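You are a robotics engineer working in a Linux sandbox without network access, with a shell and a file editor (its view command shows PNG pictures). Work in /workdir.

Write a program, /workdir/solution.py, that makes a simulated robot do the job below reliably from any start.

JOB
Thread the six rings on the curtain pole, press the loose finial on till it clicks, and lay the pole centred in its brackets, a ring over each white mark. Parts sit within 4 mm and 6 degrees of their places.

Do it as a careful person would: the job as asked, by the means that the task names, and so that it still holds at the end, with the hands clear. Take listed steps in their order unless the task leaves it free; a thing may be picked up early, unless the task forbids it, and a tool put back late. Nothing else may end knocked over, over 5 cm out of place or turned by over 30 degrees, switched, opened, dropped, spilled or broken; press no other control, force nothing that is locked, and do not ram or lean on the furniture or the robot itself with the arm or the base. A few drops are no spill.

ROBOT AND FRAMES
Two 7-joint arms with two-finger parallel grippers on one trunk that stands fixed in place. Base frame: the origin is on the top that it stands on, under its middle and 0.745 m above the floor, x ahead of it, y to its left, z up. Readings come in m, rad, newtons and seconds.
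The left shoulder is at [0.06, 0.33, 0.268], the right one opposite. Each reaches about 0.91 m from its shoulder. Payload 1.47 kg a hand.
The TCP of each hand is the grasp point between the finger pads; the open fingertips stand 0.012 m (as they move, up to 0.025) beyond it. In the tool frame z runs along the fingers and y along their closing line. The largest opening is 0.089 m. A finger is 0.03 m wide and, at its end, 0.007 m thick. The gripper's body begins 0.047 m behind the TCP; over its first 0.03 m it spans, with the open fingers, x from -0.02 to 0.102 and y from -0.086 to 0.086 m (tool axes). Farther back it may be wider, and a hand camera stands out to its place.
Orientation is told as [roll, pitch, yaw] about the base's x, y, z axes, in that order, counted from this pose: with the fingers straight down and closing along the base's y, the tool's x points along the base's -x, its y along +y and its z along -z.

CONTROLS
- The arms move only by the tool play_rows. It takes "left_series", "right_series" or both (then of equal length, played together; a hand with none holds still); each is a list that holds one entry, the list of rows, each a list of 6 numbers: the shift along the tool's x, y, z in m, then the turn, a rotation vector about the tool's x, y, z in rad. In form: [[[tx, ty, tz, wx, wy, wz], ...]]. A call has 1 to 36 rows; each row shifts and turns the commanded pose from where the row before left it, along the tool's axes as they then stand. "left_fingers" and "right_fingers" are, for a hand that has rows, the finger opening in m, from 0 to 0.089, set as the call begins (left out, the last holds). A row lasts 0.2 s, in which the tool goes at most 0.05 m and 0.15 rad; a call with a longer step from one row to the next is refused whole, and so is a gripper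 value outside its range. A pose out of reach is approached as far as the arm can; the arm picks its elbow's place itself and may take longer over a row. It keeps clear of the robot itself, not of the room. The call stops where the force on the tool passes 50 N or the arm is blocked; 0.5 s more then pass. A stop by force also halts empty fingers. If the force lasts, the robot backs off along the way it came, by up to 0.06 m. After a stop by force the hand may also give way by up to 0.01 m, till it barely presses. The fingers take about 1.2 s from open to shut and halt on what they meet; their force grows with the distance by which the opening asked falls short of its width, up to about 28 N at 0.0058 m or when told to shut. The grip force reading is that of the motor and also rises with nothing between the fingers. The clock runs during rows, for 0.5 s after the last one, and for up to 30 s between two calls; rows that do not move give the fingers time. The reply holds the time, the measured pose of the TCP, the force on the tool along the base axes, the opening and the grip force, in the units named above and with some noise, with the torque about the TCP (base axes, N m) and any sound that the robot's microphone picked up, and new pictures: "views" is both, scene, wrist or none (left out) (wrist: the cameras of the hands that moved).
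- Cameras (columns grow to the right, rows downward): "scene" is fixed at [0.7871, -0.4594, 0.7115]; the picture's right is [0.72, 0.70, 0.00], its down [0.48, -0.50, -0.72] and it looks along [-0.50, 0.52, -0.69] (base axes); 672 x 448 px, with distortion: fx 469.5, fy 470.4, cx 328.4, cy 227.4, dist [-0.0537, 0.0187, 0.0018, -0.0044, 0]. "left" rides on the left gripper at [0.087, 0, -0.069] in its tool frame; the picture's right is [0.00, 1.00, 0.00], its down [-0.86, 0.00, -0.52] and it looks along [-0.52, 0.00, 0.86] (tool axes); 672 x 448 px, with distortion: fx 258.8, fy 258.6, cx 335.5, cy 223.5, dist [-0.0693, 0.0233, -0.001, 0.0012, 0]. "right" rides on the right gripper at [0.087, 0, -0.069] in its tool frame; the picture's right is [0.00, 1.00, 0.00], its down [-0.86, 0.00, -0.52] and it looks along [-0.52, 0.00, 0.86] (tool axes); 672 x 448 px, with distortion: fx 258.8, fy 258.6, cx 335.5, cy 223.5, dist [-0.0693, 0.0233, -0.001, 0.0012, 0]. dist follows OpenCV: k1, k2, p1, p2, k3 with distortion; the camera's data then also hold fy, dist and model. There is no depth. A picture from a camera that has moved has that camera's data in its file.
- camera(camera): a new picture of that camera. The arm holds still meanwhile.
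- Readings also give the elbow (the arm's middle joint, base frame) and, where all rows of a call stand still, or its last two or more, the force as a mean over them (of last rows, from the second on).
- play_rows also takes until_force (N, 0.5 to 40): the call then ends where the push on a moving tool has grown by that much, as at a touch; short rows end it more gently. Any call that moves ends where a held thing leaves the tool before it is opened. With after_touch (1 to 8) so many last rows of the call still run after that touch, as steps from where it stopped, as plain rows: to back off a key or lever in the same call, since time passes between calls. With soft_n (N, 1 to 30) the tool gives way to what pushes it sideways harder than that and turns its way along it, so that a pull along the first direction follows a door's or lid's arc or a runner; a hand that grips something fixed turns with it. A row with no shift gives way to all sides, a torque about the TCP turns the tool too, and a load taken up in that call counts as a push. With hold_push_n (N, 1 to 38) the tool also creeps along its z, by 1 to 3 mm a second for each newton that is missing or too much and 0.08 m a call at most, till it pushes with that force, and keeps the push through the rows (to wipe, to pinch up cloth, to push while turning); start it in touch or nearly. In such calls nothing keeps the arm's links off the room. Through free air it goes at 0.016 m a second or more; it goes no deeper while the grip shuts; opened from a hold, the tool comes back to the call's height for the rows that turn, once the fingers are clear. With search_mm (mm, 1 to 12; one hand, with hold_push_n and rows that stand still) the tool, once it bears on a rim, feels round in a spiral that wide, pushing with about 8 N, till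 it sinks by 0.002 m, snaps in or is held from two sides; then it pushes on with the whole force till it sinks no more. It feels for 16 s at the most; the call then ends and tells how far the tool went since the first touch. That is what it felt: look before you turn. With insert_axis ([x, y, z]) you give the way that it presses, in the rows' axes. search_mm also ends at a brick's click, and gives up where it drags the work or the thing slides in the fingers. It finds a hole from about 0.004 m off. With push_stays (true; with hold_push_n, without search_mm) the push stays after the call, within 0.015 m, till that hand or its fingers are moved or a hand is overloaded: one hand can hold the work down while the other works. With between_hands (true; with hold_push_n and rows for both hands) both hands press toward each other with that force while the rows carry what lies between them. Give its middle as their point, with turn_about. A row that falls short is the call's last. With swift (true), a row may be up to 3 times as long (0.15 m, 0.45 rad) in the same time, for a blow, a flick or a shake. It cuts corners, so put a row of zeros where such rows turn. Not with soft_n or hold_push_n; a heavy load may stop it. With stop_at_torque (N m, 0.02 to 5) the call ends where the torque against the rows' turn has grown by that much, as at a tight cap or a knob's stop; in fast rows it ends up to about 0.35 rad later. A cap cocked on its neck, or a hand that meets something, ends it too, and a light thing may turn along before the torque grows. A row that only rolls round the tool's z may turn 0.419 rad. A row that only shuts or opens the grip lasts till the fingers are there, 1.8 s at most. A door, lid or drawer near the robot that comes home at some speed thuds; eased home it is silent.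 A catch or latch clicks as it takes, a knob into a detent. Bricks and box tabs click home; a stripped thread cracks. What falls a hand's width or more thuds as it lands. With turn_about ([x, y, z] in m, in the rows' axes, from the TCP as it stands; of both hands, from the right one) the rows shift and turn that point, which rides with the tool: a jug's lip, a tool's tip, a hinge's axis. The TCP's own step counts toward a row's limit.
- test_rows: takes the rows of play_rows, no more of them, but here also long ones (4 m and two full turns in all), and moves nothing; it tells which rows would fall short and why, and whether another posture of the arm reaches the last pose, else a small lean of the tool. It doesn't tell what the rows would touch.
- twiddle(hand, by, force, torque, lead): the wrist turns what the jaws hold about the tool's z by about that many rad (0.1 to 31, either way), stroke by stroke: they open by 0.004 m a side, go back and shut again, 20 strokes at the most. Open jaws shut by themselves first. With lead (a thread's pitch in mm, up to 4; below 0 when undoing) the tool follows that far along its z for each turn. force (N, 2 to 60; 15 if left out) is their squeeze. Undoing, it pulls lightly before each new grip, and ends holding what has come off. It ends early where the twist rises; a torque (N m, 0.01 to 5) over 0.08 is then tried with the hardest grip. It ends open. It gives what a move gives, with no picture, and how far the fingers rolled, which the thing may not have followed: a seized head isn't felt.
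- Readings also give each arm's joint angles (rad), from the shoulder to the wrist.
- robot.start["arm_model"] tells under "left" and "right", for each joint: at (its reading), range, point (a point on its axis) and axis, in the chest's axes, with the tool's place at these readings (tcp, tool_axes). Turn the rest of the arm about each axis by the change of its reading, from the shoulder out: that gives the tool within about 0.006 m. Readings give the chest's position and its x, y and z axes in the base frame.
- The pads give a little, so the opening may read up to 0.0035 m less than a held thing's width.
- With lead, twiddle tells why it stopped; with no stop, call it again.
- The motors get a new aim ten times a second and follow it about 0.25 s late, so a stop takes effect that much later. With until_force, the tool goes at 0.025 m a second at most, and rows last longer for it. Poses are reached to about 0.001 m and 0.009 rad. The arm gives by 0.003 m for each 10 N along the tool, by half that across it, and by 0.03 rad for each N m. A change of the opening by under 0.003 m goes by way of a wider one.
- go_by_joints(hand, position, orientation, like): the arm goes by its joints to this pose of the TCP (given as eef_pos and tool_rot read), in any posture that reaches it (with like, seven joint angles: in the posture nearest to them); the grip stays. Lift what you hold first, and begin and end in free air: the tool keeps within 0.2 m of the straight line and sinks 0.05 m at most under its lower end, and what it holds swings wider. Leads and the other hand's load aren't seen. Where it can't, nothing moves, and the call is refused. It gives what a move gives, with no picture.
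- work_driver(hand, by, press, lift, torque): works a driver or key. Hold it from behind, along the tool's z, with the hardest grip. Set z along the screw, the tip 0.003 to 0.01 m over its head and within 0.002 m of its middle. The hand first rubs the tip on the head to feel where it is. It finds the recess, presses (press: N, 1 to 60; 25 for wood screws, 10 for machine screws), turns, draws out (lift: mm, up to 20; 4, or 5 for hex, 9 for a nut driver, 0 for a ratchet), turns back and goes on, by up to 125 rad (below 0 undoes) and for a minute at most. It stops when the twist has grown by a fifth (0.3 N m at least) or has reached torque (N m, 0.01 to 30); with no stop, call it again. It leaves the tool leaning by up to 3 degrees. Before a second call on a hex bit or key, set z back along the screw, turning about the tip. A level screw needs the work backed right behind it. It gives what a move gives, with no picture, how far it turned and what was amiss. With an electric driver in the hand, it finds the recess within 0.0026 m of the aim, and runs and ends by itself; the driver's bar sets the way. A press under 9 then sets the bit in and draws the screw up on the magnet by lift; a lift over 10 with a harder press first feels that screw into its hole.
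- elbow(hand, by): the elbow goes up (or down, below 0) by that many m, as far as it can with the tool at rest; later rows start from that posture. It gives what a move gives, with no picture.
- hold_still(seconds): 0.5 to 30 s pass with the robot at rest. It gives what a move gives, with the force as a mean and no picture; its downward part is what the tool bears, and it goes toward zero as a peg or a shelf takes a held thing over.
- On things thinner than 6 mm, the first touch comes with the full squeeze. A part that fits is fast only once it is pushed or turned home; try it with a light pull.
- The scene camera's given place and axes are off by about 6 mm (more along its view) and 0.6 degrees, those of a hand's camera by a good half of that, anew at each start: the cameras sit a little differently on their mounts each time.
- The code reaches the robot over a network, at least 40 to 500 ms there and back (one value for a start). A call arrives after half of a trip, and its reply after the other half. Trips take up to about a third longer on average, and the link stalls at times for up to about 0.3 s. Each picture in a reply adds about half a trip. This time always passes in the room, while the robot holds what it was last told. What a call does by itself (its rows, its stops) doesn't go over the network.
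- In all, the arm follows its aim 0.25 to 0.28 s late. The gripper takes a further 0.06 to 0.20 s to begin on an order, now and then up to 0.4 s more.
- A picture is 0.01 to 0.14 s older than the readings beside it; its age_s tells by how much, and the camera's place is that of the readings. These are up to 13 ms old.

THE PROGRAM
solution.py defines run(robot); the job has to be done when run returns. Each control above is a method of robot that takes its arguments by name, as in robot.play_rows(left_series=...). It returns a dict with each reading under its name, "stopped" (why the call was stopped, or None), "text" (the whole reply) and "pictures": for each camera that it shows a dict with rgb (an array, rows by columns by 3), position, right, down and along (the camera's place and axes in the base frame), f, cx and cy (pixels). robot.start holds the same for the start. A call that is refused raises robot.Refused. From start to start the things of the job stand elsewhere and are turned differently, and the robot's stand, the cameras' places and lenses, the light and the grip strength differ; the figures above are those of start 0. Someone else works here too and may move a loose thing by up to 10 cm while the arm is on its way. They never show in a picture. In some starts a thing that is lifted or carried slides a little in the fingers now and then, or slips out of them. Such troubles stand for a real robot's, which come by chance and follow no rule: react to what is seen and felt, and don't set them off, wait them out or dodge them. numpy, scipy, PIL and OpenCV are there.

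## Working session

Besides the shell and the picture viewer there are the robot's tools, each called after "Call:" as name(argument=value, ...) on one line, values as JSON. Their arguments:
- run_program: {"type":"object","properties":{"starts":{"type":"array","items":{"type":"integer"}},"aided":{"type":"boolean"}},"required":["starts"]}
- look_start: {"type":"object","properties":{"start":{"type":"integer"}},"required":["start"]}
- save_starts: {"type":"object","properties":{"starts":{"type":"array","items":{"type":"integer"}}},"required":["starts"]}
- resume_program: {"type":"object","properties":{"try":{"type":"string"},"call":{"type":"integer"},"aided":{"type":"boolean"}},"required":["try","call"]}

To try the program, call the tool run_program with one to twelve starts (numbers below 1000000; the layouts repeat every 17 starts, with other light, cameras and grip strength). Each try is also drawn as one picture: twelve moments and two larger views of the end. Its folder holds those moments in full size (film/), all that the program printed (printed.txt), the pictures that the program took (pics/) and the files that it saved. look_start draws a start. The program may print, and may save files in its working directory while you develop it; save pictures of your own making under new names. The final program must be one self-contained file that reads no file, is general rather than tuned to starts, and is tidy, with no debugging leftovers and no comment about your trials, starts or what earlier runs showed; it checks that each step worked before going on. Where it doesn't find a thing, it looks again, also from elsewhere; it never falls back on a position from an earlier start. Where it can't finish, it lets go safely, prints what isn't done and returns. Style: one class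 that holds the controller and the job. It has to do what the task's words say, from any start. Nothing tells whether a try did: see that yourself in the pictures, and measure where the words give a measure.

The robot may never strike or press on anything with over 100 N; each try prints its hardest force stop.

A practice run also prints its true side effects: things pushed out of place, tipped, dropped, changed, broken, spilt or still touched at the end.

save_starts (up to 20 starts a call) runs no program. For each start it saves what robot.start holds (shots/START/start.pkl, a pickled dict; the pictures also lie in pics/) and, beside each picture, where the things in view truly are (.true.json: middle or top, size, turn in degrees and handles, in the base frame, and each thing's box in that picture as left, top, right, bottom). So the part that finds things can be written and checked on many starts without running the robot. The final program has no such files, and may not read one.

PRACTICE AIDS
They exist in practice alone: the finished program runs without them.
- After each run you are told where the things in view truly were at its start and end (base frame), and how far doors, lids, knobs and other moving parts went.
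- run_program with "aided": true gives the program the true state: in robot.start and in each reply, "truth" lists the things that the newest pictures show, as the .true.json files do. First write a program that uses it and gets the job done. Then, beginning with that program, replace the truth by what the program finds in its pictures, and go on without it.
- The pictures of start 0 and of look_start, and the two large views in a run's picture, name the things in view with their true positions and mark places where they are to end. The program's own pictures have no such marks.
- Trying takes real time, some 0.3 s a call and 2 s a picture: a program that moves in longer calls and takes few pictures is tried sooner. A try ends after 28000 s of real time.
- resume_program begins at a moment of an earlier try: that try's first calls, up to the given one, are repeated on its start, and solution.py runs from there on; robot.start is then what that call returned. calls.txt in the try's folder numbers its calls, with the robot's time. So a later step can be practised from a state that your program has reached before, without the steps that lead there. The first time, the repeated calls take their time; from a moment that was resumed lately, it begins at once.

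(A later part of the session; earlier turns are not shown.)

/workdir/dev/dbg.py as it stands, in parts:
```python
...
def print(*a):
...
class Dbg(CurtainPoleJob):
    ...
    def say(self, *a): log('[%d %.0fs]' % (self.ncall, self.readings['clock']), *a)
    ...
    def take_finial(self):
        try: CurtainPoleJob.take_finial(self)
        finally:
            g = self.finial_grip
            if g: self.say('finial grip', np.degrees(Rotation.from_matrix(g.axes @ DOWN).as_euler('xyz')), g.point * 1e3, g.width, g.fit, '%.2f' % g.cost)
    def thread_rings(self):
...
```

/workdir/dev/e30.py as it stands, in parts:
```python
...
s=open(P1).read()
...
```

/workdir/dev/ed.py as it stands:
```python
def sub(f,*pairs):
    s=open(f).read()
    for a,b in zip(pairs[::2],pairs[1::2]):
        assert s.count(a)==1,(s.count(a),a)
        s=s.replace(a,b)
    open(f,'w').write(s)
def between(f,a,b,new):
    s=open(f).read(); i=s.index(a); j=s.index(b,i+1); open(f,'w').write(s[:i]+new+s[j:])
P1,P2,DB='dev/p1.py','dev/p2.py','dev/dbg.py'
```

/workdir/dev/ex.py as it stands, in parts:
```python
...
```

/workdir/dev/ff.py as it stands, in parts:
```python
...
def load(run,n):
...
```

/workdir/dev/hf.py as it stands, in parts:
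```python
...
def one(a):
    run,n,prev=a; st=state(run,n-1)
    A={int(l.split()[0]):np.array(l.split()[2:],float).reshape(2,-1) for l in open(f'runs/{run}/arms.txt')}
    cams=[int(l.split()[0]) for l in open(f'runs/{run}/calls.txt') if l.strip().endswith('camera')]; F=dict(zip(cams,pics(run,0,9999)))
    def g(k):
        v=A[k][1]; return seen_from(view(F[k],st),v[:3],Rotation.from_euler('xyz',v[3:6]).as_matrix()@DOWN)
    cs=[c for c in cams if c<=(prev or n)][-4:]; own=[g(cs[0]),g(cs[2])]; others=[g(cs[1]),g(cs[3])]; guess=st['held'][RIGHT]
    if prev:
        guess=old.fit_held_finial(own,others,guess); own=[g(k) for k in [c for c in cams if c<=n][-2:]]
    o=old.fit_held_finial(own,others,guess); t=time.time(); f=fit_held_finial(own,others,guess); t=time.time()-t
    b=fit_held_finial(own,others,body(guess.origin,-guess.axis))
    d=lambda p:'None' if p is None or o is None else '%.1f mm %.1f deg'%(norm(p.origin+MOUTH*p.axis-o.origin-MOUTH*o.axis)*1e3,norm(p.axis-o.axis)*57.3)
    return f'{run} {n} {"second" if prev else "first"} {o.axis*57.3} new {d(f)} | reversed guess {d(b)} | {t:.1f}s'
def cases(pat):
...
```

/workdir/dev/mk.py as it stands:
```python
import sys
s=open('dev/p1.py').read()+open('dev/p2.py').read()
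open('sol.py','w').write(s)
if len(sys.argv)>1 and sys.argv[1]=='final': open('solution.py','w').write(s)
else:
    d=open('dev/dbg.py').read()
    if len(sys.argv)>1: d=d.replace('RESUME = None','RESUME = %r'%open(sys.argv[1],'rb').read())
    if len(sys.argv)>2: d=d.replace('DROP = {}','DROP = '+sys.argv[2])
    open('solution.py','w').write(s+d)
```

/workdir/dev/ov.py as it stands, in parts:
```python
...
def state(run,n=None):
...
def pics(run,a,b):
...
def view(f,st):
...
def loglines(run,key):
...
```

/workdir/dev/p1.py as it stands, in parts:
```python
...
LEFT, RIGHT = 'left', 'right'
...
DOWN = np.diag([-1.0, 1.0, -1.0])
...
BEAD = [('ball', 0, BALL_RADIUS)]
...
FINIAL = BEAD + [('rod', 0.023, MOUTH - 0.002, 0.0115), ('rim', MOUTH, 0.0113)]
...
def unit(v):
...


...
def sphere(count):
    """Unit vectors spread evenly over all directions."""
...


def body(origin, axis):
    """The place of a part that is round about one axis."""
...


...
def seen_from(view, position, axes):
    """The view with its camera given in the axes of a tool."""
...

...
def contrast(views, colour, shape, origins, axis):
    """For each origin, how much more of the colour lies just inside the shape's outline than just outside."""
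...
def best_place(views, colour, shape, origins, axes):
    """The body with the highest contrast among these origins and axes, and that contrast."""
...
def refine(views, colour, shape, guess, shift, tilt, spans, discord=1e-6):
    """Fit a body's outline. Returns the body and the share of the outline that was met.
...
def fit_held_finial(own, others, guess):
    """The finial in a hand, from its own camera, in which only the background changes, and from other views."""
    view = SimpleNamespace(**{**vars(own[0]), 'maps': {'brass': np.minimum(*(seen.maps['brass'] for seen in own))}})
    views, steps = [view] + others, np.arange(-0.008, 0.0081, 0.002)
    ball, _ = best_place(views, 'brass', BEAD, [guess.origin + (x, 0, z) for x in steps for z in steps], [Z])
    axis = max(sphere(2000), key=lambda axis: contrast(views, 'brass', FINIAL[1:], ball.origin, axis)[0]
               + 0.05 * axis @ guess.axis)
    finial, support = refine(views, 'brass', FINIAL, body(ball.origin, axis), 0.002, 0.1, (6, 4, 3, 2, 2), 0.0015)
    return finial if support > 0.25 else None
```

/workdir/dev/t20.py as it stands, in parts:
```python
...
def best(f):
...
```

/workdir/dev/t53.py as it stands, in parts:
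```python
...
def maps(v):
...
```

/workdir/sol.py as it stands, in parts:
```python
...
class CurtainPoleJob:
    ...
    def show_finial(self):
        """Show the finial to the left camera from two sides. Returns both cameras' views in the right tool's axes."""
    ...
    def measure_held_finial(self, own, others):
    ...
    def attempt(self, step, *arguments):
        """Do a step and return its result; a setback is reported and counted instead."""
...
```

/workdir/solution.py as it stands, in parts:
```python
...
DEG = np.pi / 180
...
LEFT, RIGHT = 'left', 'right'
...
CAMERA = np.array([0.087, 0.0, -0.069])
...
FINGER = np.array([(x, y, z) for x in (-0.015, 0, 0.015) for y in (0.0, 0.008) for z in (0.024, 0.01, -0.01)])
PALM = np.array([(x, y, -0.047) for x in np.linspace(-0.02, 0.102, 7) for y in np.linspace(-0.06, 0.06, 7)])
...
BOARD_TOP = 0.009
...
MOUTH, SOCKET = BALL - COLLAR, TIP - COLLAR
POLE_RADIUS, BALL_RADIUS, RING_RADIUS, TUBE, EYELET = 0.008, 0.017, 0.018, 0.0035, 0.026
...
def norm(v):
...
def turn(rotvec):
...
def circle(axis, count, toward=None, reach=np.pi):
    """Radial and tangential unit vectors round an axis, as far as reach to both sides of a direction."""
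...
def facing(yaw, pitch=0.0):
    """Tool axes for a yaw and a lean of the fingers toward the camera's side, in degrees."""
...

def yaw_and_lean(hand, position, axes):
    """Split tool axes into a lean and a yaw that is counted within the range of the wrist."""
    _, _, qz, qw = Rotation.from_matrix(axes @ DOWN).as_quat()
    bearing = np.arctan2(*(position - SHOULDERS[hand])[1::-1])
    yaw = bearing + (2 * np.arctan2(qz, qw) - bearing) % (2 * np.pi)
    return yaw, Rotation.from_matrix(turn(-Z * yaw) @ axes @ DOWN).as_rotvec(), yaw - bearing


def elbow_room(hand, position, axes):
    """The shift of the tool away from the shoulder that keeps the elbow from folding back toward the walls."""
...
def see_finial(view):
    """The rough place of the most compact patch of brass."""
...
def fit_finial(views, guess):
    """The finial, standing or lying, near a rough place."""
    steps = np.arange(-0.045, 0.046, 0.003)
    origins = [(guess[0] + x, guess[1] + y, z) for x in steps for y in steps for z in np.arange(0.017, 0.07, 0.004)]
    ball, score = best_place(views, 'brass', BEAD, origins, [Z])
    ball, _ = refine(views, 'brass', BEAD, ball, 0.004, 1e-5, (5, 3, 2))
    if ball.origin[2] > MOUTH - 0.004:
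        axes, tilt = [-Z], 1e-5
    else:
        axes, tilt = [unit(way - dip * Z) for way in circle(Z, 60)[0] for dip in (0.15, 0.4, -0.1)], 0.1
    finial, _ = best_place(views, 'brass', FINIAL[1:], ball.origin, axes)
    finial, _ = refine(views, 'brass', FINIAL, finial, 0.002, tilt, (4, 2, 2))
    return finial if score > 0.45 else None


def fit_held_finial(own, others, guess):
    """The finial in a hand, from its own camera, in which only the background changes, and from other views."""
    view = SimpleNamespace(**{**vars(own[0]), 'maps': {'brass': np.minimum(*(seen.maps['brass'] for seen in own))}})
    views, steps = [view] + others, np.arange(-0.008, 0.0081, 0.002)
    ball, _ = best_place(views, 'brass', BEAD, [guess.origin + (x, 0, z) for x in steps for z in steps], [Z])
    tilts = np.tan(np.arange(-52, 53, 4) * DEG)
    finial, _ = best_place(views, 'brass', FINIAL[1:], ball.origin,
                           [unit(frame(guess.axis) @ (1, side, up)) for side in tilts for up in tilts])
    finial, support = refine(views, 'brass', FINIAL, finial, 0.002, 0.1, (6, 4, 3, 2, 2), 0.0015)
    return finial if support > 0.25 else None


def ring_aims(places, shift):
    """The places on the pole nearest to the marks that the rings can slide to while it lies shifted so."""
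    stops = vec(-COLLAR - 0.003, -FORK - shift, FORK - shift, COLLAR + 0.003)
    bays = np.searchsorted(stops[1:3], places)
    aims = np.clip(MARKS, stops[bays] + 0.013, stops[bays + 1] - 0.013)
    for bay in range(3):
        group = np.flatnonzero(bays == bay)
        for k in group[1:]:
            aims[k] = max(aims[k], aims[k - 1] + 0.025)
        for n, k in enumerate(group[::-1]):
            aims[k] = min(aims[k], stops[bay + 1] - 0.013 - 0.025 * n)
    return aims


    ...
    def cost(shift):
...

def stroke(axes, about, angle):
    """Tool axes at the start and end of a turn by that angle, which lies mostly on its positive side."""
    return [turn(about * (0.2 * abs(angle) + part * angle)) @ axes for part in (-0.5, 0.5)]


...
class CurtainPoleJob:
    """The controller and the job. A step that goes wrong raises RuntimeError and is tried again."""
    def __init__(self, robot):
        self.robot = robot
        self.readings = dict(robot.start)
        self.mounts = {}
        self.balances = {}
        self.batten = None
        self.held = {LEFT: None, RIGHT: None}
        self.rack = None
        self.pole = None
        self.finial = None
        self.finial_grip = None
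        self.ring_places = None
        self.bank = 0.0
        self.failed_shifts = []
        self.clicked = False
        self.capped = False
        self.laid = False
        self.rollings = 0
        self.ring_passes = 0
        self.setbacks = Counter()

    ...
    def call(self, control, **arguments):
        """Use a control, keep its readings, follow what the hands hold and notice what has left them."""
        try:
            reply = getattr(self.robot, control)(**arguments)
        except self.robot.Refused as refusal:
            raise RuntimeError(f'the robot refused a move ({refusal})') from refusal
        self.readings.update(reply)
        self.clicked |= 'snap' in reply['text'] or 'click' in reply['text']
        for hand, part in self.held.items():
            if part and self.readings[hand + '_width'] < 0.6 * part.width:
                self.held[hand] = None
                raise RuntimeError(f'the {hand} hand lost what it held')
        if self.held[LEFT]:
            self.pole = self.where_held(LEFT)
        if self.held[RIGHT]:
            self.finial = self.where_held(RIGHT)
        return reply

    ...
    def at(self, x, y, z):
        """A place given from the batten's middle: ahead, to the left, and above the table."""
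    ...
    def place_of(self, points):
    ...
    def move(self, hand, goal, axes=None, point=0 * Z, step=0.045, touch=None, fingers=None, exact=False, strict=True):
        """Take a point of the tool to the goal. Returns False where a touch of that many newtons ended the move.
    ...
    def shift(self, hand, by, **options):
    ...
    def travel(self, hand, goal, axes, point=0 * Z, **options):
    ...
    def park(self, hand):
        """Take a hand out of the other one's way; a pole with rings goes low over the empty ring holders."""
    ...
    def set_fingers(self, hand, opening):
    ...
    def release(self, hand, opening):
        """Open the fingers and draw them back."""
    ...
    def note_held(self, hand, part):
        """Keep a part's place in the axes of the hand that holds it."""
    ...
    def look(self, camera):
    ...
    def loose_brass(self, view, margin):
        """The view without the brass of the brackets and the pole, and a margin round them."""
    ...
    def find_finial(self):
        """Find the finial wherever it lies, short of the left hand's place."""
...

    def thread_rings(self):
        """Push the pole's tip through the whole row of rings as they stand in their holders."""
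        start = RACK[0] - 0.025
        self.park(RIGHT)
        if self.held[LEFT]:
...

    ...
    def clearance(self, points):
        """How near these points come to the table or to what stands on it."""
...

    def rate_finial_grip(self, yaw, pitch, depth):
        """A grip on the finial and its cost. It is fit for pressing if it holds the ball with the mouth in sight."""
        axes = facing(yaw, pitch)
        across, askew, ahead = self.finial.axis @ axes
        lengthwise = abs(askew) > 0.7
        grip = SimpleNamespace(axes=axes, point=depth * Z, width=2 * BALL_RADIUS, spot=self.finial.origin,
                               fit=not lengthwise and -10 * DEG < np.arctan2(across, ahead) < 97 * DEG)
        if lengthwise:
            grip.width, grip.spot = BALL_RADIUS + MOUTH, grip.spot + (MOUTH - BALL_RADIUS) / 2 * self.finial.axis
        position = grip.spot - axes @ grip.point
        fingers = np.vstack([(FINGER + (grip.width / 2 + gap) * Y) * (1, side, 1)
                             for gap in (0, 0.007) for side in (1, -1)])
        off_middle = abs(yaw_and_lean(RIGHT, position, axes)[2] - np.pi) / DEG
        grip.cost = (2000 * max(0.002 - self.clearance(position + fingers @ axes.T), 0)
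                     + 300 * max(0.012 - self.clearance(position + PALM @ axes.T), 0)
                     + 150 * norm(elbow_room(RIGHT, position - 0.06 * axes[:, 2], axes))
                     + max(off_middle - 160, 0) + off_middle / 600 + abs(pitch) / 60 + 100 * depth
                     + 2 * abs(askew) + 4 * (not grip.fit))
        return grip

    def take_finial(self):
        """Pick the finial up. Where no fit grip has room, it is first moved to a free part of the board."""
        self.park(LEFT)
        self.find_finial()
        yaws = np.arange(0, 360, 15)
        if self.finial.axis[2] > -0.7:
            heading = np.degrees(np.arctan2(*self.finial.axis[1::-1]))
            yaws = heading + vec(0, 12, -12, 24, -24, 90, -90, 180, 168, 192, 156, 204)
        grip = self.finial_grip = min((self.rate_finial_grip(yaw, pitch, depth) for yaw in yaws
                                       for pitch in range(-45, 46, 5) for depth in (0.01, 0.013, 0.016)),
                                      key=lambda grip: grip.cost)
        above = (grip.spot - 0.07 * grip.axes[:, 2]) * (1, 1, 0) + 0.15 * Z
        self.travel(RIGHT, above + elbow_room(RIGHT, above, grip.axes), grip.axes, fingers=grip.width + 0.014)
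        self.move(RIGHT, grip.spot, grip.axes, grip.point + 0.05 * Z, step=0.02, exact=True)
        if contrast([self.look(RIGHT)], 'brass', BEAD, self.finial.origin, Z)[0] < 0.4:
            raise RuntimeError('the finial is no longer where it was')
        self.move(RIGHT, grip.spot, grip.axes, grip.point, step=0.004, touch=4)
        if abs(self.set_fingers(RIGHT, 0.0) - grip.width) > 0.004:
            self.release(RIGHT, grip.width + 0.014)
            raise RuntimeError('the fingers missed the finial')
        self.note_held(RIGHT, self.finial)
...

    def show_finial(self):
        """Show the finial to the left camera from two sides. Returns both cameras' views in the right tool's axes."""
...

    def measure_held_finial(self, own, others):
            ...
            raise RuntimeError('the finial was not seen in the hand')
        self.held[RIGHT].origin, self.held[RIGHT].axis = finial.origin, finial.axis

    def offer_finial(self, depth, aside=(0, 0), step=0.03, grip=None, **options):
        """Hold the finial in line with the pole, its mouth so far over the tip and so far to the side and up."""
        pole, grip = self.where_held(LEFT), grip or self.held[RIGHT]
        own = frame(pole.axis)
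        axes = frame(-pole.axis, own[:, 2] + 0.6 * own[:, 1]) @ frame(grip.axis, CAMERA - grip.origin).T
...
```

View /workdir/tmp/a.png

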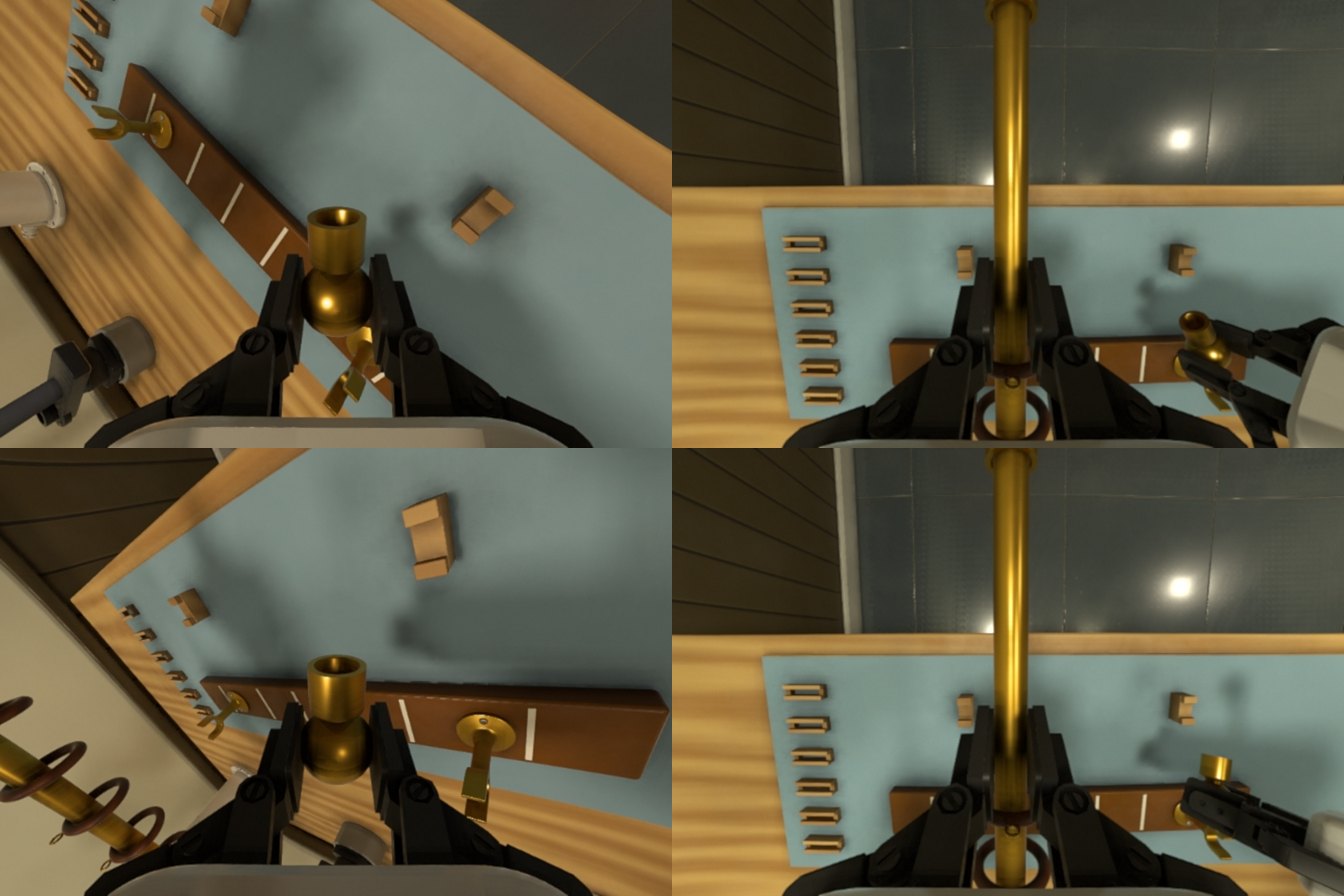

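```bash
cd /workdir && cat > dev/t65.py <<'EOF'
import sys; sys.path.insert(0,'dev')
from hf import *
def one(a):
    run,n,prev=a; st=state(run,n-1)
    A={int(l.split()[0]):np.array(l.split()[2:],float).reshape(2,-1) for l in open(f'runs/{run}/arms.txt')}
    cams=[int(l.split()[0]) for l in open(f'runs/{run}/calls.txt') if l.strip().endswith('camera')]; F=dict(zip(cams,pics(run,0,9999)))
    def g(k):
        v=A[k][1]; return seen_from(view(F[k],st),v[:3],Rotation.from_euler('xyz',v[3:6]).as_matrix()@DOWN)
    cs=[c for c in cams if c<=(prev or n)][-4:]; own=[g(cs[0]),g(cs[2])]; others=[g(cs[1]),g(cs[3])]; guess=st['held'][RIGHT]
    if prev:
        guess=old.fit_held_finial(own,others,guess); own=[g(k) for k in [c for c in cams if c<=n][-2:]]
    o=old.fit_held_finial(own,others,guess)
    v = SimpleNamespace(**{**vars(own[0]), 'maps': {'brass': np.minimum(*(seen.maps['brass'] for seen in own))}})
    views, steps = [v] + others, np.arange(-0.008, 0.0081, 0.002)
    ball, _ = best_place(views, 'brass', BEAD, [guess.origin + (x, 0, z) for x in steps for z in steps], [Z])
    S=sphere(2000); sc=np.array([contrast(views,'brass',FINIAL[1:],ball.origin,a)[0] for a in S]); out=f'{run} {n} ball {(ball.origin-o.origin)*1e3}'
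    for m in (S@o.axis>.9,S@o.axis<.6):
        k=np.argmax(sc*m); f,s=refine(views,'brass',FINIAL,body(ball.origin,S[k]),0.002,0.1,(6,4,3,2,2),0.0015); out+=f' | {S[k]*57.3} c {sc[k]:.2f} sup {s:.2f} c2 {contrast(views,"brass",FINIAL[1:],f.origin,f.axis)[0]:.2f}'
    return out
if __name__=='__main__':
    with Pool(2) as p: print('\n'.join(p.map(one,[c for pat in sys.argv[1:] for c in cases(pat)])))
EOF
OMP_NUM_THREADS=1 python3 dev/t65.py '047_start10*' '048_start11[235]' '050_start1*'
```

```text
047_start103 173 ball [ 3.6 -0.4 -0.5] | [ 54.4  -2.2 -17.7] c 0.26 sup 0.21 c2 0.19 | [-49.6   7.4  27.6] c 0.27 sup 0.24 c2 0.23
047_start103 229 ball [ 4.3  1.  -2.2] | [ 52.6 -16.8 -15.3] c 0.37 sup 0.42 c2 0.57 | [-42.   17.   35.2] c 0.30 sup 0.32 c2 0.20
047_start103 252 ball [ 1.5 -0.7 -2.1] | [ 52.5 -13.8 -18.5] c 0.40 sup 0.46 c2 0.46 | [-43.7 -14.3  34.2] c 0.30 sup 0.29 c2 0.24
047_start107 134 ball [ 2.1 -0.2 -2.3] | [-2.3  2.1 57.2] c 0.63 sup 0.49 c2 0.69 | [ 40.3   4.1 -40.5] c 0.26 sup 0.26 c2 0.22
047_start107 151 ball [ 2.9  0.3 -2.1] | [-2.3  2.1 57.2] c 0.69 sup 0.58 c2 0.77 | [-41.7  21.   33.2] c 0.26 sup 0.33 c2 0.29
048_start112 131 ball [ 1.  -0.2 -1. ] | [57.   2.   5.8] c 0.47 sup 0.42 c2 0.52 | [-38.3  14.1  40.3] c 0.30 sup 0.28 c2 0.21
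048_start112 147 ball [ 2.2 -0.  -0.4] | [57.1 -2.8  3.9] c 0.56 sup 0.44 c2 0.57 | [-42.   17.   35.2] c 0.28 sup 0.30 c2 0.23
048_start113 136 ball [ 0.5 -0.9 -1. ] | [ 1.8  0.  57.3] c 0.65 sup 0.50 c2 0.66 | [-38.5  21.9  36.4] c 0.25 sup 0.32 c2 0.28
048_start113 154 ball [ 1.9  0.8 -1.3] | [ 0.4 -4.  57.2] c 0.69 sup 0.57 c2 0.74 | [-44.7  11.4  34. ] c 0.28 sup 0.33 c2 0.26
048_start115 136 ball [-0.5 -0.7 -0.8] | [ 7.   2.6 56.8] c 0.71 sup 0.47 c2 0.69 | [-38.6  18.   38.3] c 0.28 sup 0.30 c2 0.27
048_start115 158 ball [ 0.2 -0.3  1.1] | [ 7.   2.6 56.8] c 0.68 sup 0.49 c2 0.62 | [-41.   25.1  31.3] c 0.29 sup 0.32 c2 0.35
050_start111 139 ball [ 3.3 -0.2 -2.4] | [-5.3 -0.9 57. ] c 0.58 sup 0.48 c2 0.64 | [ 43.4   2.1 -37.4] c 0.23 sup 0.26 c2 0.18
050_start111 217 ball [ 1.5  0.1 -0.1] | [57.   2.   5.8] c 0.47 sup 0.40 c2 0.54 | [-39.2 -14.2  39.3] c 0.26 sup 0.22 c2 0.14
050_start111 240 ball [ 2.7 -1.6 -1.2] | [57.   2.   5.8] c 0.44 sup 0.41 c2 0.57 | [-39.2 -14.2  39.3] c 0.31 sup 0.24 c2 0.13
050_start116 161 ball [-1.  -0.3  0.4] | [57.1 -2.8  3.9] c 0.44 sup 0.43 c2 0.40 | [-38.3  14.1  40.3] c 0.25 sup 0.29 c2 0.27
050_start116 179 ball [ 1.  -0.6 -0.7] | [56.6 -0.9  9. ] c 0.45 sup 0.46 c2 0.46 | [-41.7  13.   37.1] c 0.28 sup 0.29 c2 0.25
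050_start118 211 ball [ 2.  -0.2 -1.2] | [ 1.8  0.  57.3] c 0.69 sup 0.51 c2 0.67 | [-38.5  21.9  36.4] c 0.32 sup 0.33 c2 0.28
050_start118 233 ball [ 2.6 -0.2 -1.3] | [-2.3  2.1 57.2] c 0.75 sup 0.56 c2 0.75 | [-41.7  21.   33.2] c 0.28 sup 0.32 c2 0.27
050_start119 157 ball [ 0.8  0.7 -0.6] | [47.1  2.8 32.5] c 0.45 sup 0.46 c2 0.50 | [-26.2  29.   41.9] c 0.31 sup 0.36 c2 0.29
050_start119 173 ball [-0.  -0.2 -0.2] | [45.3  6.4 34.5] c 0.46 sup 0.46 c2 0.49 | [-33.6 -13.4  44.4] c 0.32 sup 0.32 c2 0.34
050_start121 136 ball [ 0.  -0.1 -1.3] | [ 1.8  0.  57.3] c 0.64 sup 0.49 c2 0.58 | [-43.9  23.9  28.1] c 0.31 sup 0.34 c2 0.30
050_start121 154 ball [ 2.2 -0.  -2.3] | [-2.3  2.1 57.2] c 0.69 sup 0.55 c2 0.72 | [-46.5  22.3  25. ] c 0.33 sup 0.34 c2 0.34
050_start124 169 ball [ 3.   0.  -0.2] | [57.1 -2.8  3.9] c 0.43 sup 0.42 c2 0.57 | [-49.6   7.4  27.6] c 0.29 sup 0.24 c2 0.26
050_start124 186 ball [ 3.4 -0.3 -1.2] | [57.1 -2.8  3.9] c 0.49 sup 0.44 c2 0.59 | [-47.4   9.6  30.8] c 0.30 sup 0.23 c2 0.30
```

```bash
cd /workdir && python3 - <<'EOF'
import sys; sys.path.insert(0,'dev')
from ed import *
between(P1,"    views, steps = [view] + others","    finial, support = refine(views, 'brass', FINIAL, body(ball",'''    views, grid = [view] + others, np.array([(x, 0, z) for x in range(-4, 5) for z in range(-4, 5)]) * 0.002
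    ball, _ = best_place(views, 'brass', BEAD, guess.origin + grid, [Z])
    finial, _ = best_place(views, 'brass', FINIAL, ball.origin + grid[norm(grid) < 0.0045], sphere(1000))
''')
sub(P1,"FINIAL, body(ball.origin, axis), 0.002","FINIAL, finial, 0.002")
EOF
python3 dev/mk.py && cp tmp/solution_051.py solution.py && sed -i 's/    b=fit_held_finial(own,others,body(guess.origin,-guess.axis))/    b=None/' dev/hf.py && OMP_NUM_THREADS=1 python3 dev/hf.py '047*' '048*' '050*' | sed 's/| reversed guess None//' | awk '{printf "%s   ", $0; if (NR%2==0) print ""}'
```

```text
047_start103 173 first [56.9 -1.1  6.7] new 2.8 mm 0.1 deg  | 2.4s   047_start103 229 first [ 52.8 -13.4 -17.7] new 0.4 mm 0.1 deg  | 2.4s   
047_start103 252 second [ 51.7 -16.2 -18.8] new 2.2 mm 3.2 deg  | 2.5s   047_start107 134 first [ 2.3  0.4 57.3] new 0.7 mm 0.6 deg  | 2.5s   
047_start107 151 second [ 0.3  1.9 57.3] new 0.6 mm 0.5 deg  | 2.4s   047_start111 139 first [ 0.1  1.9 57.3] new 0.2 mm 0.3 deg  | 2.4s   
047_start111 154 second [-0.7  3.  57.2] new 0.1 mm 0.1 deg  | 2.4s   047_start120 134 first [ 1.9  1.5 57.2] new 0.1 mm 0.2 deg  | 2.4s   
047_start120 150 second [ 1.   0.9 57.3] new 0.1 mm 0.0 deg  | 2.4s   047_start124 141 first [ 2.7 -0.4 57.2] new 0.6 mm 0.4 deg  | 2.4s   
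047_start124 158 second [ 0.6  0.8 57.3] new 0.4 mm 0.3 deg  | 2.5s   047_start128 159 first [ 2.1  0.2 57.3] new 0.9 mm 0.4 deg  | 2.5s   
047_start128 176 second [ 1.6  1.  57.3] new 0.5 mm 0.4 deg  | 2.4s   047_start51 137 first [12.4 -1.  55.9] new 0.7 mm 2.3 deg  | 2.4s   
047_start51 153 second [10.6 -0.3 56.3] new 0.4 mm 0.3 deg  | 2.4s   047_start71 127 first [12.2  1.2 56. ] new 0.8 mm 1.1 deg  | 2.4s   
047_start71 144 second [11.8  0.4 56.1] new 0.1 mm 0.1 deg  | 2.4s   048_start112 131 first [56.8  0.8  7.6] new 0.6 mm 0.2 deg  | 2.4s   
048_start112 147 second [57.  -0.3  6.1] new 0.3 mm 0.0 deg  | 2.4s   048_start113 136 first [ 3.5 -1.4 57.2] new 0.5 mm 0.9 deg  | 2.4s   
048_start113 154 second [ 0.6 -0.7 57.3] new 0.2 mm 0.1 deg  | 2.4s   048_start114 131 first [ 2.4  4.  57.1] new 0.3 mm 0.1 deg  | 2.4s   
048_start114 148 second [ 1.4  3.1 57.2] new 0.5 mm 0.1 deg  | 2.3s   048_start115 136 first [ 6.8  0.9 56.9] new 1.0 mm 0.8 deg  | 2.4s   
048_start115 158 second [ 3.9  4.  57. ] new 0.9 mm 1.9 deg  | 2.4s   048_start116 137 first [ 1.2  2.1 57.2] new 0.1 mm 0.2 deg  | 2.4s   
048_start116 153 second [-0.2  0.8 57.3] new 0.3 mm 0.2 deg  | 2.4s   048_start117 135 first [ 0.7  1.7 57.3] new 0.1 mm 0.2 deg  | 2.4s   
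048_start117 154 second [ 0.3  0.7 57.3] new 0.1 mm 0.1 deg  | 2.3s   048_start118 131 first [ 2.6 -0.9 57.2] new 0.1 mm 0.1 deg  | 2.4s   
048_start118 154 second [ 0.8 -0.2 57.3] new 0.1 mm 0.1 deg  | 2.4s   048_start119 134 first [12.7 -0.8 55.9] new 0.1 mm 0.2 deg  | 2.4s   
048_start119 151 second [11.4  0.8 56.1] new 0.0 mm 0.0 deg  | 2.5s   048_start121 137 first [ 1.3 -0.8 57.3] new 0.5 mm 0.4 deg  | 2.5s   
048_start121 155 second [ 0.1  0.6 57.3] new 0.6 mm 0.1 deg  | 2.5s   048_start122 132 first [12.8 -1.9 55.8] new 0.9 mm 2.7 deg  | 2.4s   
048_start122 150 second [10.1 -0.8 56.4] new 0.0 mm 0.1 deg  | 2.3s   048_start124 135 first [ 2.   0.2 57.3] new 0.3 mm 0.3 deg  | 2.3s   
048_start124 159 second [ 0.4  1.1 57.3] new 0.9 mm 0.3 deg  | 2.3s   048_start128 138 first [ 2.7 -0.8 57.2] new 0.1 mm 0.1 deg  | 2.2s   
048_start128 157 second [ 1.5 -0.5 57.3] new 0.5 mm 0.3 deg  | 2.5s   050_start111 139 first [ 0.3  1.2 57.3] new 0.9 mm 0.5 deg  | 2.5s   
050_start111 217 first [56.8  3.1  7.1] new 0.1 mm 0.2 deg  | 2.5s   050_start111 240 second [57.   1.1  5.3] new 1.9 mm 0.6 deg  | 2.3s   
050_start116 161 first [56.5  0.3  9.7] new 1.7 mm 3.2 deg  | 2.3s   050_start116 179 second [56.5  0.1  9.5] new 1.4 mm 2.4 deg  | 2.3s   
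050_start118 211 first [ 3.5  0.6 57.2] new 0.4 mm 0.5 deg  | 2.3s   050_start118 233 second [ 1.2  1.2 57.3] new 0.6 mm 0.3 deg  | 2.2s   
050_start119 157 first [48.   4.4 31. ] new 0.5 mm 0.1 deg  | 2.3s   050_start119 173 second [48.   4.6 31. ] new 0.1 mm 0.2 deg  | 2.2s   
050_start121 136 first [ 3.3 -1.3 57.2] new 1.6 mm 1.9 deg  | 2.2s   050_start121 154 second [ 0.3 -0.1 57.3] new 0.2 mm 0.2 deg  | 2.2s   
050_start124 169 first [56.9  0.9  6.9] new 0.2 mm 0.1 deg  | 2.2s   050_start124 186 second [57.  -0.1  5.9] new 0.6 mm 0.9 deg  | 2.2s   
050_start51 139 first [12.1  0.2 56. ] new 0.5 mm 1.4 deg  | 2.3s   050_start51 155 second [11.3 -0.7 56.2] new 0.8 mm 0.3 deg  | 2.4s   
050_start71 133 first [12.5  1.6 55.9] new 0.1 mm 0.6 deg  | 2.2s   050_start71 150 second [11.2  1.5 56.2] new 0.3 mm 0.4 deg  | 2.2s   
```

```bash
cd /workdir && cat > dev/t66.py <<'EOF'
import sys; sys.path.insert(0,'dev')
from hf import *
def nums(s): return np.array(s.split(),float)
def one(a):
    run,n,prev=a; st=state(run,n-1)
    A={int(l.split()[0]):np.array(l.split()[2:],float).reshape(2,-1) for l in open(f'runs/{run}/arms.txt')}
    cams=[int(l.split()[0]) for l in open(f'runs/{run}/calls.txt') if l.strip().endswith('camera')]; F=dict(zip(cams,pics(run,0,9999)))
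    P=lambda k:(A[k][1][:3],Rotation.from_euler('xyz',A[k][1][3:6]).as_matrix()@DOWN)
    g=lambda k:seen_from(view(F[k],st),*P(k))
    cs=[c for c in cams if c<=(prev or n)][-4:]; own=[g(cs[0]),g(cs[2])]; others=[g(cs[1]),g(cs[3])]; guess=st['held'][RIGHT]
    l=dict(loglines(run,' held finial'))[n]; at,ax,_,_,err=[nums(s) for s in re.findall(r'\[([^\]]*)\]',l)[1:]]; tilt=float(l.split('/')[-1]); R=P(n)[1]
    true=at/1e3+.011*unit(ax)-err@R/1e3; out=[]
    def twice(own,others,guess):
        f=fit_held_finial(own,others,guess)
        v = SimpleNamespace(**{**vars(own[0]), 'maps': {'brass': np.minimum(*(seen.maps['brass'] for seen in own))}})
        return refine([v]+others,'brass',FINIAL,f,.002,.1,(3,2,2),.0015)[0]
    own2=[g(k) for k in [c for c in cams if c<=n][-2:]]
    for fit in (old.fit_held_finial,fit_held_finial,twice):
        f=fit(own,others,guess)
        if prev: f=fit(own2,others,f)
        out.append([*((f.origin+.011*f.axis-true)*1e3),np.degrees(np.arccos(-(R@f.axis)[2]))-tilt])
    return out
if __name__=='__main__':
    C=[c for pat in ('047*','048*','050*') for c in cases(pat)]
    with Pool(2) as p: R=np.array(p.map(one,C))
    np.set_printoptions(precision=2)
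    for second in (0,1):
        m=np.array([bool(c[2])==second for c in C]); print('second',second); print('mean',R[m].mean(0)); print('rms',np.sqrt((R[m]**2).mean(0))); print('max',abs(R[m]).max(0))
EOF
OMP_NUM_THREADS=1 python3 dev/t66.py
```

```text
second 0
mean [[-0.87  0.14 -0.1  -0.56]
 [-0.92  0.06 -0.07 -0.64]
 [-1.03  0.11  0.07 -0.75]]
rms [[1.59 0.55 0.76 1.12]
 [1.48 0.51 0.65 1.19]
 [1.53 0.55 0.57 1.13]]
max [[3.12 1.53 2.52 2.55]
 [3.07 1.53 1.63 2.59]
 [3.16 1.55 1.13 2.49]]
second 1
mean [[-0.69  0.03  0.13  0.61]
 [-0.88 -0.01  0.3   0.64]
 [-1.03 -0.01  0.42  0.69]]
rms [[1.04 0.68 0.68 0.9 ]
 [1.23 0.67 0.88 1.  ]
 [1.29 0.67 0.9  1.09]]
max [[2.49 1.38 1.38 2.52]
 [2.54 1.4  2.01 2.9 ]
 [2.67 1.4  2.35 3.04]]
```

```bash
cd /workdir && python3 - <<'EOF'
import sys; sys.path.insert(0,'dev')
from ed import *
sub(P2,'''def stroke(axes, about, angle):''','''def fit_to_press(axis, slack=0.0):
    """Whether a finial that points so in the tool's axes has its mouth in sight and clear of the hand."""
    across, askew, ahead = axis
    return abs(askew) < 0.45 + slack and -10 * DEG - slack < np.arctan2(across, ahead) < 97 * DEG + slack


def unrest(axis):
    """How far a finial that points so is from lying or standing."""
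    return min(abs(axis[2] + 0.1), norm(axis + Z))


def stroke(axes, about, angle):''')
between(P2,'    def rate_finial_grip','    def show_finial','''    def rate_finial_grip(self, yaw, pitch, depth):
        """A grip on the finial and its cost. The fingers open for the collar too where it comes between them."""
        axes = facing(yaw, pitch)
        axis = self.finial.axis @ axes
        collar = np.vstack([at * axis + 0.0115 * circle(axis, 12)[0] for at in (0.023, 0.031, MOUTH)])
        between = np.r_[collar[np.abs(collar[:, 0]) < 0.016, 1], -BALL_RADIUS, BALL_RADIUS]
        grip = SimpleNamespace(axes=axes, point=depth * Z, width=np.ptp(between), fit=fit_to_press(axis),
                               spot=self.finial.origin + (between.max() + between.min()) / 2 * axes[:, 1])
        position = grip.spot - axes @ grip.point
        fingers = np.vstack([(FINGER + (grip.width / 2 + gap) * Y - back * Z) * (1, side, 1)
                             for gap, back in ((0, 0), (0.007, 0), (0.007, 0.045)) for side in (1, -1)])
        off_middle = abs(yaw_and_lean(RIGHT, position, axes)[2] - np.pi) / DEG
        grip.cost = (2000 * max(0.002 - self.clearance(position + fingers @ axes.T), 0)
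                     + 300 * max(0.012 - self.clearance(position + PALM @ axes.T), 0)
                     + 150 * norm(elbow_room(RIGHT, position - 0.06 * axes[:, 2], axes))
                     + max(off_middle - 160, 0) + off_middle / 600 + abs(pitch) / 60 + 100 * depth + 2 * abs(axis[1]))
        if not grip.fit:
            grip.cost += 4 + 3 * min(unrest(leaning @ axis) for leaning in SET_DOWN)
        return grip

    def take_finial(self):
        """Pick the finial up. Where no fit grip has room, it is first moved to a free part of the board."""
        self.park(LEFT)
        self.find_finial()
        heading = np.degrees(np.arctan2(*self.finial.axis[1::-1]))
        yaws = np.r_[np.arange(0, 360, 15) + self.batten[2] / DEG, heading + np.arange(0, 360, 90)]
        grip = min((self.rate_finial_grip(yaw, pitch, depth) for yaw in yaws
                    for pitch in range(-45, 46, 5) for depth in (0.01, 0.013, 0.016)), key=lambda grip: grip.cost)
        above = (grip.spot - 0.07 * grip.axes[:, 2]) * (1, 1, 0) + 0.15 * Z
        self.travel(RIGHT, above + elbow_room(RIGHT, above, grip.axes), grip.axes, fingers=grip.width + 0.014)
        if not self.move(RIGHT, grip.spot, grip.axes, grip.point + 0.05 * Z, step=0.005, touch=4, exact=True):
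            raise RuntimeError('the hand met something on its way to the finial')
        if contrast([self.look(RIGHT)], 'brass', BEAD, self.finial.origin, Z)[0] < 0.4:
            raise RuntimeError('the finial is no longer where it was')
        self.move(RIGHT, grip.spot, grip.axes, grip.point, step=0.004, touch=4)
        width = self.set_fingers(RIGHT, 0.0)
        if not 2 * BALL_RADIUS - 0.004 < width < grip.width + 0.004:
            self.release(RIGHT, grip.width + 0.014)
            raise RuntimeError('the fingers missed the finial')
        self.note_held(RIGHT, self.finial)
        self.held[RIGHT].origin[1] = -np.sign(self.held[RIGHT].axis[1]) * max(width / 2 - BALL_RADIUS, 0)
        self.shift(RIGHT, 0.04 * Z, step=0.012)
        if not grip.fit:
            self.put_finial_down()

    def put_finial_down(self):
        """Set the finial on the free end of the board, standing, or lying with its mouth away from the robot."""
        finial, place = self.held[RIGHT], self.at(0.1, -0.3, BOARD_TOP + BALL_RADIUS)
        axes = min((turn(Z * yaw * DEG) @ leaning for yaw in range(90, 271, 45) for leaning in SET_DOWN),
                   key=lambda axes: unrest(axes @ finial.axis) - 0.1 * axes[0] @ finial.axis
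                   + 20 * norm(elbow_room(RIGHT, place - 0.06 * axes[:, 2], axes)))
        self.travel(RIGHT, place + 0.11 * Z, axes, finial.origin, step=0.03)
        self.move(RIGHT, place + 0.035 * Z, axes, finial.origin, step=0.015)
        self.move(RIGHT, place - 0.002 * Z, axes, finial.origin, step=0.003, touch=3)
        self.release(RIGHT, self.readings['right_width'] + 0.016)

''')
sub(P2,'''        self.finial_grip = None
''','',"< 0.6 * part.width:","< 0.6 * min(part.width, 2 * BALL_RADIUS):",
'''        self.held[RIGHT].origin, self.held[RIGHT].axis = finial.origin, finial.axis
''','''        self.held[RIGHT].origin, self.held[RIGHT].axis = finial.origin, finial.axis
        if not fit_to_press(finial.axis, 0.25):
            self.park(LEFT)
            self.put_finial_down()
            raise RuntimeError('the finial had turned in the hand')
''')
sub(P2,'''def ring_aims(places, shift):''','''def ring_aims(places, shift):''') if False else None
sub(P1,'''def yaw_and_lean(hand''','''SET_DOWN = [facing(0, pitch) for pitch in range(-15, 46, 5)]


def yaw_and_lean(hand''')
sub(DB,'''        try: CurtainPoleJob.take_finial(self)
        finally:
            g = self.finial_grip
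''','''        self.best = None
        try: CurtainPoleJob.take_finial(self)
        finally:
            g = self.best
''','''    def thread_rings(self):''','''    def rate_finial_grip(self, *a):
        g = CurtainPoleJob.rate_finial_grip(self, *a)
        if self.best is None or g.cost < self.best.cost: self.best = g
        return g
    def thread_rings(self):''')
EOF
python3 dev/mk.py && cp tmp/solution_051.py solution.py && cat > dev/t60.py <<'EOF'
import sys,time; sys.path.insert(0,'dev')
from ov import *
run='051_start209'; st=pickle.load(open('tmp/st209.pkl','rb')); job=CurtainPoleJob(SimpleNamespace(start={})); vars(job).update(st)
job.pole=body(job.at(.125,.33,.09),-X)
g=lambda n:view(pics(run,n,n)[0],st)
for a,b,c in ((126,128,130),(145,147,149),(164,166,168),(184,186,188)):
    guess=see_finial(job.loose_brass(g(a),.004)); V=[job.loose_brass(g(n),.002) for n in (b,c)]
    f=job.finial=fit_finial(V,guess); t=time.time()
    yaws = np.r_[np.arange(0, 360, 15) + job.batten[2] / DEG, np.degrees(np.arctan2(*f.axis[1::-1])) + np.arange(0, 360, 90)]
    grip,y,p=min(((job.rate_finial_grip(yaw, pitch, depth),yaw,pitch) for yaw in yaws for pitch in range(-45, 46, 5) for depth in (0.01, 0.013, 0.016)),key=lambda g:g[0].cost)
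    print(a,job.place_of(f.origin)*1e3,f.axis*10,'grip',round(y),p,grip.point*1e3,round(grip.width*1e3),grip.fit,round(grip.cost,2),'camera',job.place_of(grip.spot+grip.axes@(CAMERA-grip.point))*1e3,round(time.time()-t,1))
EOF
python3 dev/t60.py; ls runs/050_start118/state*; ls dev/exp* dev/e[0-9]* 2>/dev/null | tail -5
```

```text
126 [  46.7 -191.7   24.6] [4.4 3.7 8.2] grip 180 0 [ 0.  0. 10.] 41 False 9.22 camera [ 133.7 -187.9  103.6] 1.0
145 [  46.8 -180.9   25.7] [5.2 2.6 8.1] grip 180 0 [ 0.  0. 10.] 36 False 8.61 camera [ 133.8 -180.   104.7] 0.9
164 [  45.4 -168.2   25.6] [5.3 2.3 8.1] grip 180 0 [ 0.  0. 10.] 35 False 11.65 camera [ 132.4 -167.5  104.6] 0.9
184 [  45.6 -157.    25.3] [5.6 1.6 8.1] grip 180 0 [ 0.  0. 10.] 34 False 11.11 camera [ 132.6 -157.   104.3] 0.9
runs/050_start118/state_000.pkl
runs/050_start118/state_035.pkl
runs/050_start118/state_101.pkl
runs/050_start118/state_117.pkl
runs/050_start118/state_122.pkl
runs/050_start118/state_136.pkl
runs/050_start118/state_154.pkl
runs/050_start118/state_169.pkl
runs/050_start118/state_184.pkl
runs/050_start118/state_199.pkl
runs/050_start118/state_247.pkl
runs/050_start118/state_274.pkl
runs/050_start118/state_306.pkl
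runs/050_start118/state_337.pkl
runs/050_start118/state_358.pkl
runs/050_start118/state_415.pkl
runs/050_start118/state_450.pkl
runs/050_start118/state_552.pkl
dev/e6.py
dev/e7.py
dev/e8.py
dev/e9.py
dev/exp_tip.py
```

```bash
cd /workdir && cat > dev/e20.py <<'EOF'
SEED, COUNT = 1, 12
def experiment(job):
    rng = np.random.default_rng(SEED)
    for k in range(COUNT):
        job.setbacks.clear(); tries = 0
        while tries < 7:
            tries += 1
            if not job.held[LEFT]:
                job.attempt(job.next_step); continue
            if job.attempt(lambda: job.take_finial() or True) is None:
                for hand in (RIGHT, LEFT): job.attempt(job.clear_hand, hand)
            if job.held[RIGHT]:
                if k % 3: break
                if job.attempt(lambda: job.measure_held_finial(*job.show_finial()) or True): break
        print('round %d: %d tries %s' % (k, tries, dict(job.setbacks)))
        if not job.held[RIGHT]: return
        job.attempt(job.park, LEFT)
        x = rng.choice([0.05, 0.055, -0.05, 0.0, 0.1]); y = rng.choice([-0.15, -0.12, -0.18, -0.05, -0.22])
        if x == 0: y = rng.choice([-0.06, -0.2])
        axes = facing(rng.uniform(90, 270), rng.uniform(-30, 40))
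        def drop():
            job.travel(RIGHT, job.at(x, y, 0.14), axes, job.held[RIGHT].origin, step=0.03)
            job.move(RIGHT, job.at(x, y, rng.uniform(0.06, 0.12)), axes, job.held[RIGHT].origin, step=0.01, touch=3)
            job.held[RIGHT] = None; job.set_fingers(RIGHT, 0.06); job.shift(RIGHT, 0.05 * Z, step=0.02)
        job.attempt(drop); job.say('DROPPED at', x, y)
EOF
python3 dev/ex.py runs/050_start118/state_101.pkl dev/e20.py
```

```text
(no output)
```

Call:
resume_program(try="050_start118", call=101, aided=true)

```text
start 118: the program ran to its end; ended at 1436 s after 651 calls; force stops 0; side effects: cp finial on the floor; cp pole is still touched; picture: runs/052_start118/film.png
truly, at the start (base frame, m): curtain pole middle [0.531, -0.059, 0.037], turned 180.0 degrees; curtain ring middle [0.55, 0.29, 0.034], turned 0.0 degrees; curtain ring middle [0.508, 0.29, 0.034], turned 0.0 degrees; curtain ring middle [0.466, 0.29, 0.034], turned 0.0 degrees; curtain ring middle [0.424, 0.29, 0.034], turned 0.0 degrees; curtain ring middle [0.382, 0.29, 0.034], turned 0.0 degrees; curtain ring middle [0.34, 0.29, 0.034], turned 0.0 degrees; loose finial middle [0.481, -0.382, 0.037], turned 139.0 degrees; curtain batten middle [0.395, -0.04, 0.049], turned 90.0 degrees; blue work board middle [0.445, -0.04, 0.018], turned 90.0 degrees
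truly, at the end (base frame, m): curtain pole middle [0.54, 0.291, 0.078], turned -43.0 degrees; curtain ring middle [0.553, 0.29, 0.077], turned -1.0 degrees; curtain ring middle [0.512, 0.29, 0.068], turned -3.0 degrees; curtain ring middle [0.471, 0.29, 0.059], turned -5.0 degrees; loose finial middle [0.838, -0.328, -0.73], turned 47.0 degrees; blue work board middle [0.445, -0.04, 0.018], turned 90.0 degrees; curtain batten middle [0.401, -0.043, 0.049], turned 91.0 degrees
Setback: the right hand lost what it held.
round 0: 2 tries {'the right hand lost what it held': 1}
round 1: 1 tries {}
round 2: 1 tries {}
round 3: 1 tries {}
Setback: the right hand lost what it held.
round 4: 3 tries {'the right hand lost what it held': 1}
Setback: the fingers missed the finial.
Setback: the right arm fell short.
Setback: the right arm fell short.
Setback: the fingers missed the finial.
Setback: the right arm fell short.
Setback: the right hand lost what it held.
round 5: 6 tries {'the fingers missed the finial': 2, 'the right arm fell short': 3, 'the right hand lost what it held': 1}
Setback: the fingers missed the finial.
round 6: 2 tries {'the fingers missed the finial': 1}
Setback: the loose finial was not found.
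Setback: the loose finial was not found.
Setback: the loose finial was not found.
Setback: the loose finial was not found.
Setback: the loose finial was not found.
Setback: the loose finial was not found.
Setback: the loose finial was not found.
round 7: 7 tries {'the loose finial was not found': 7}
```

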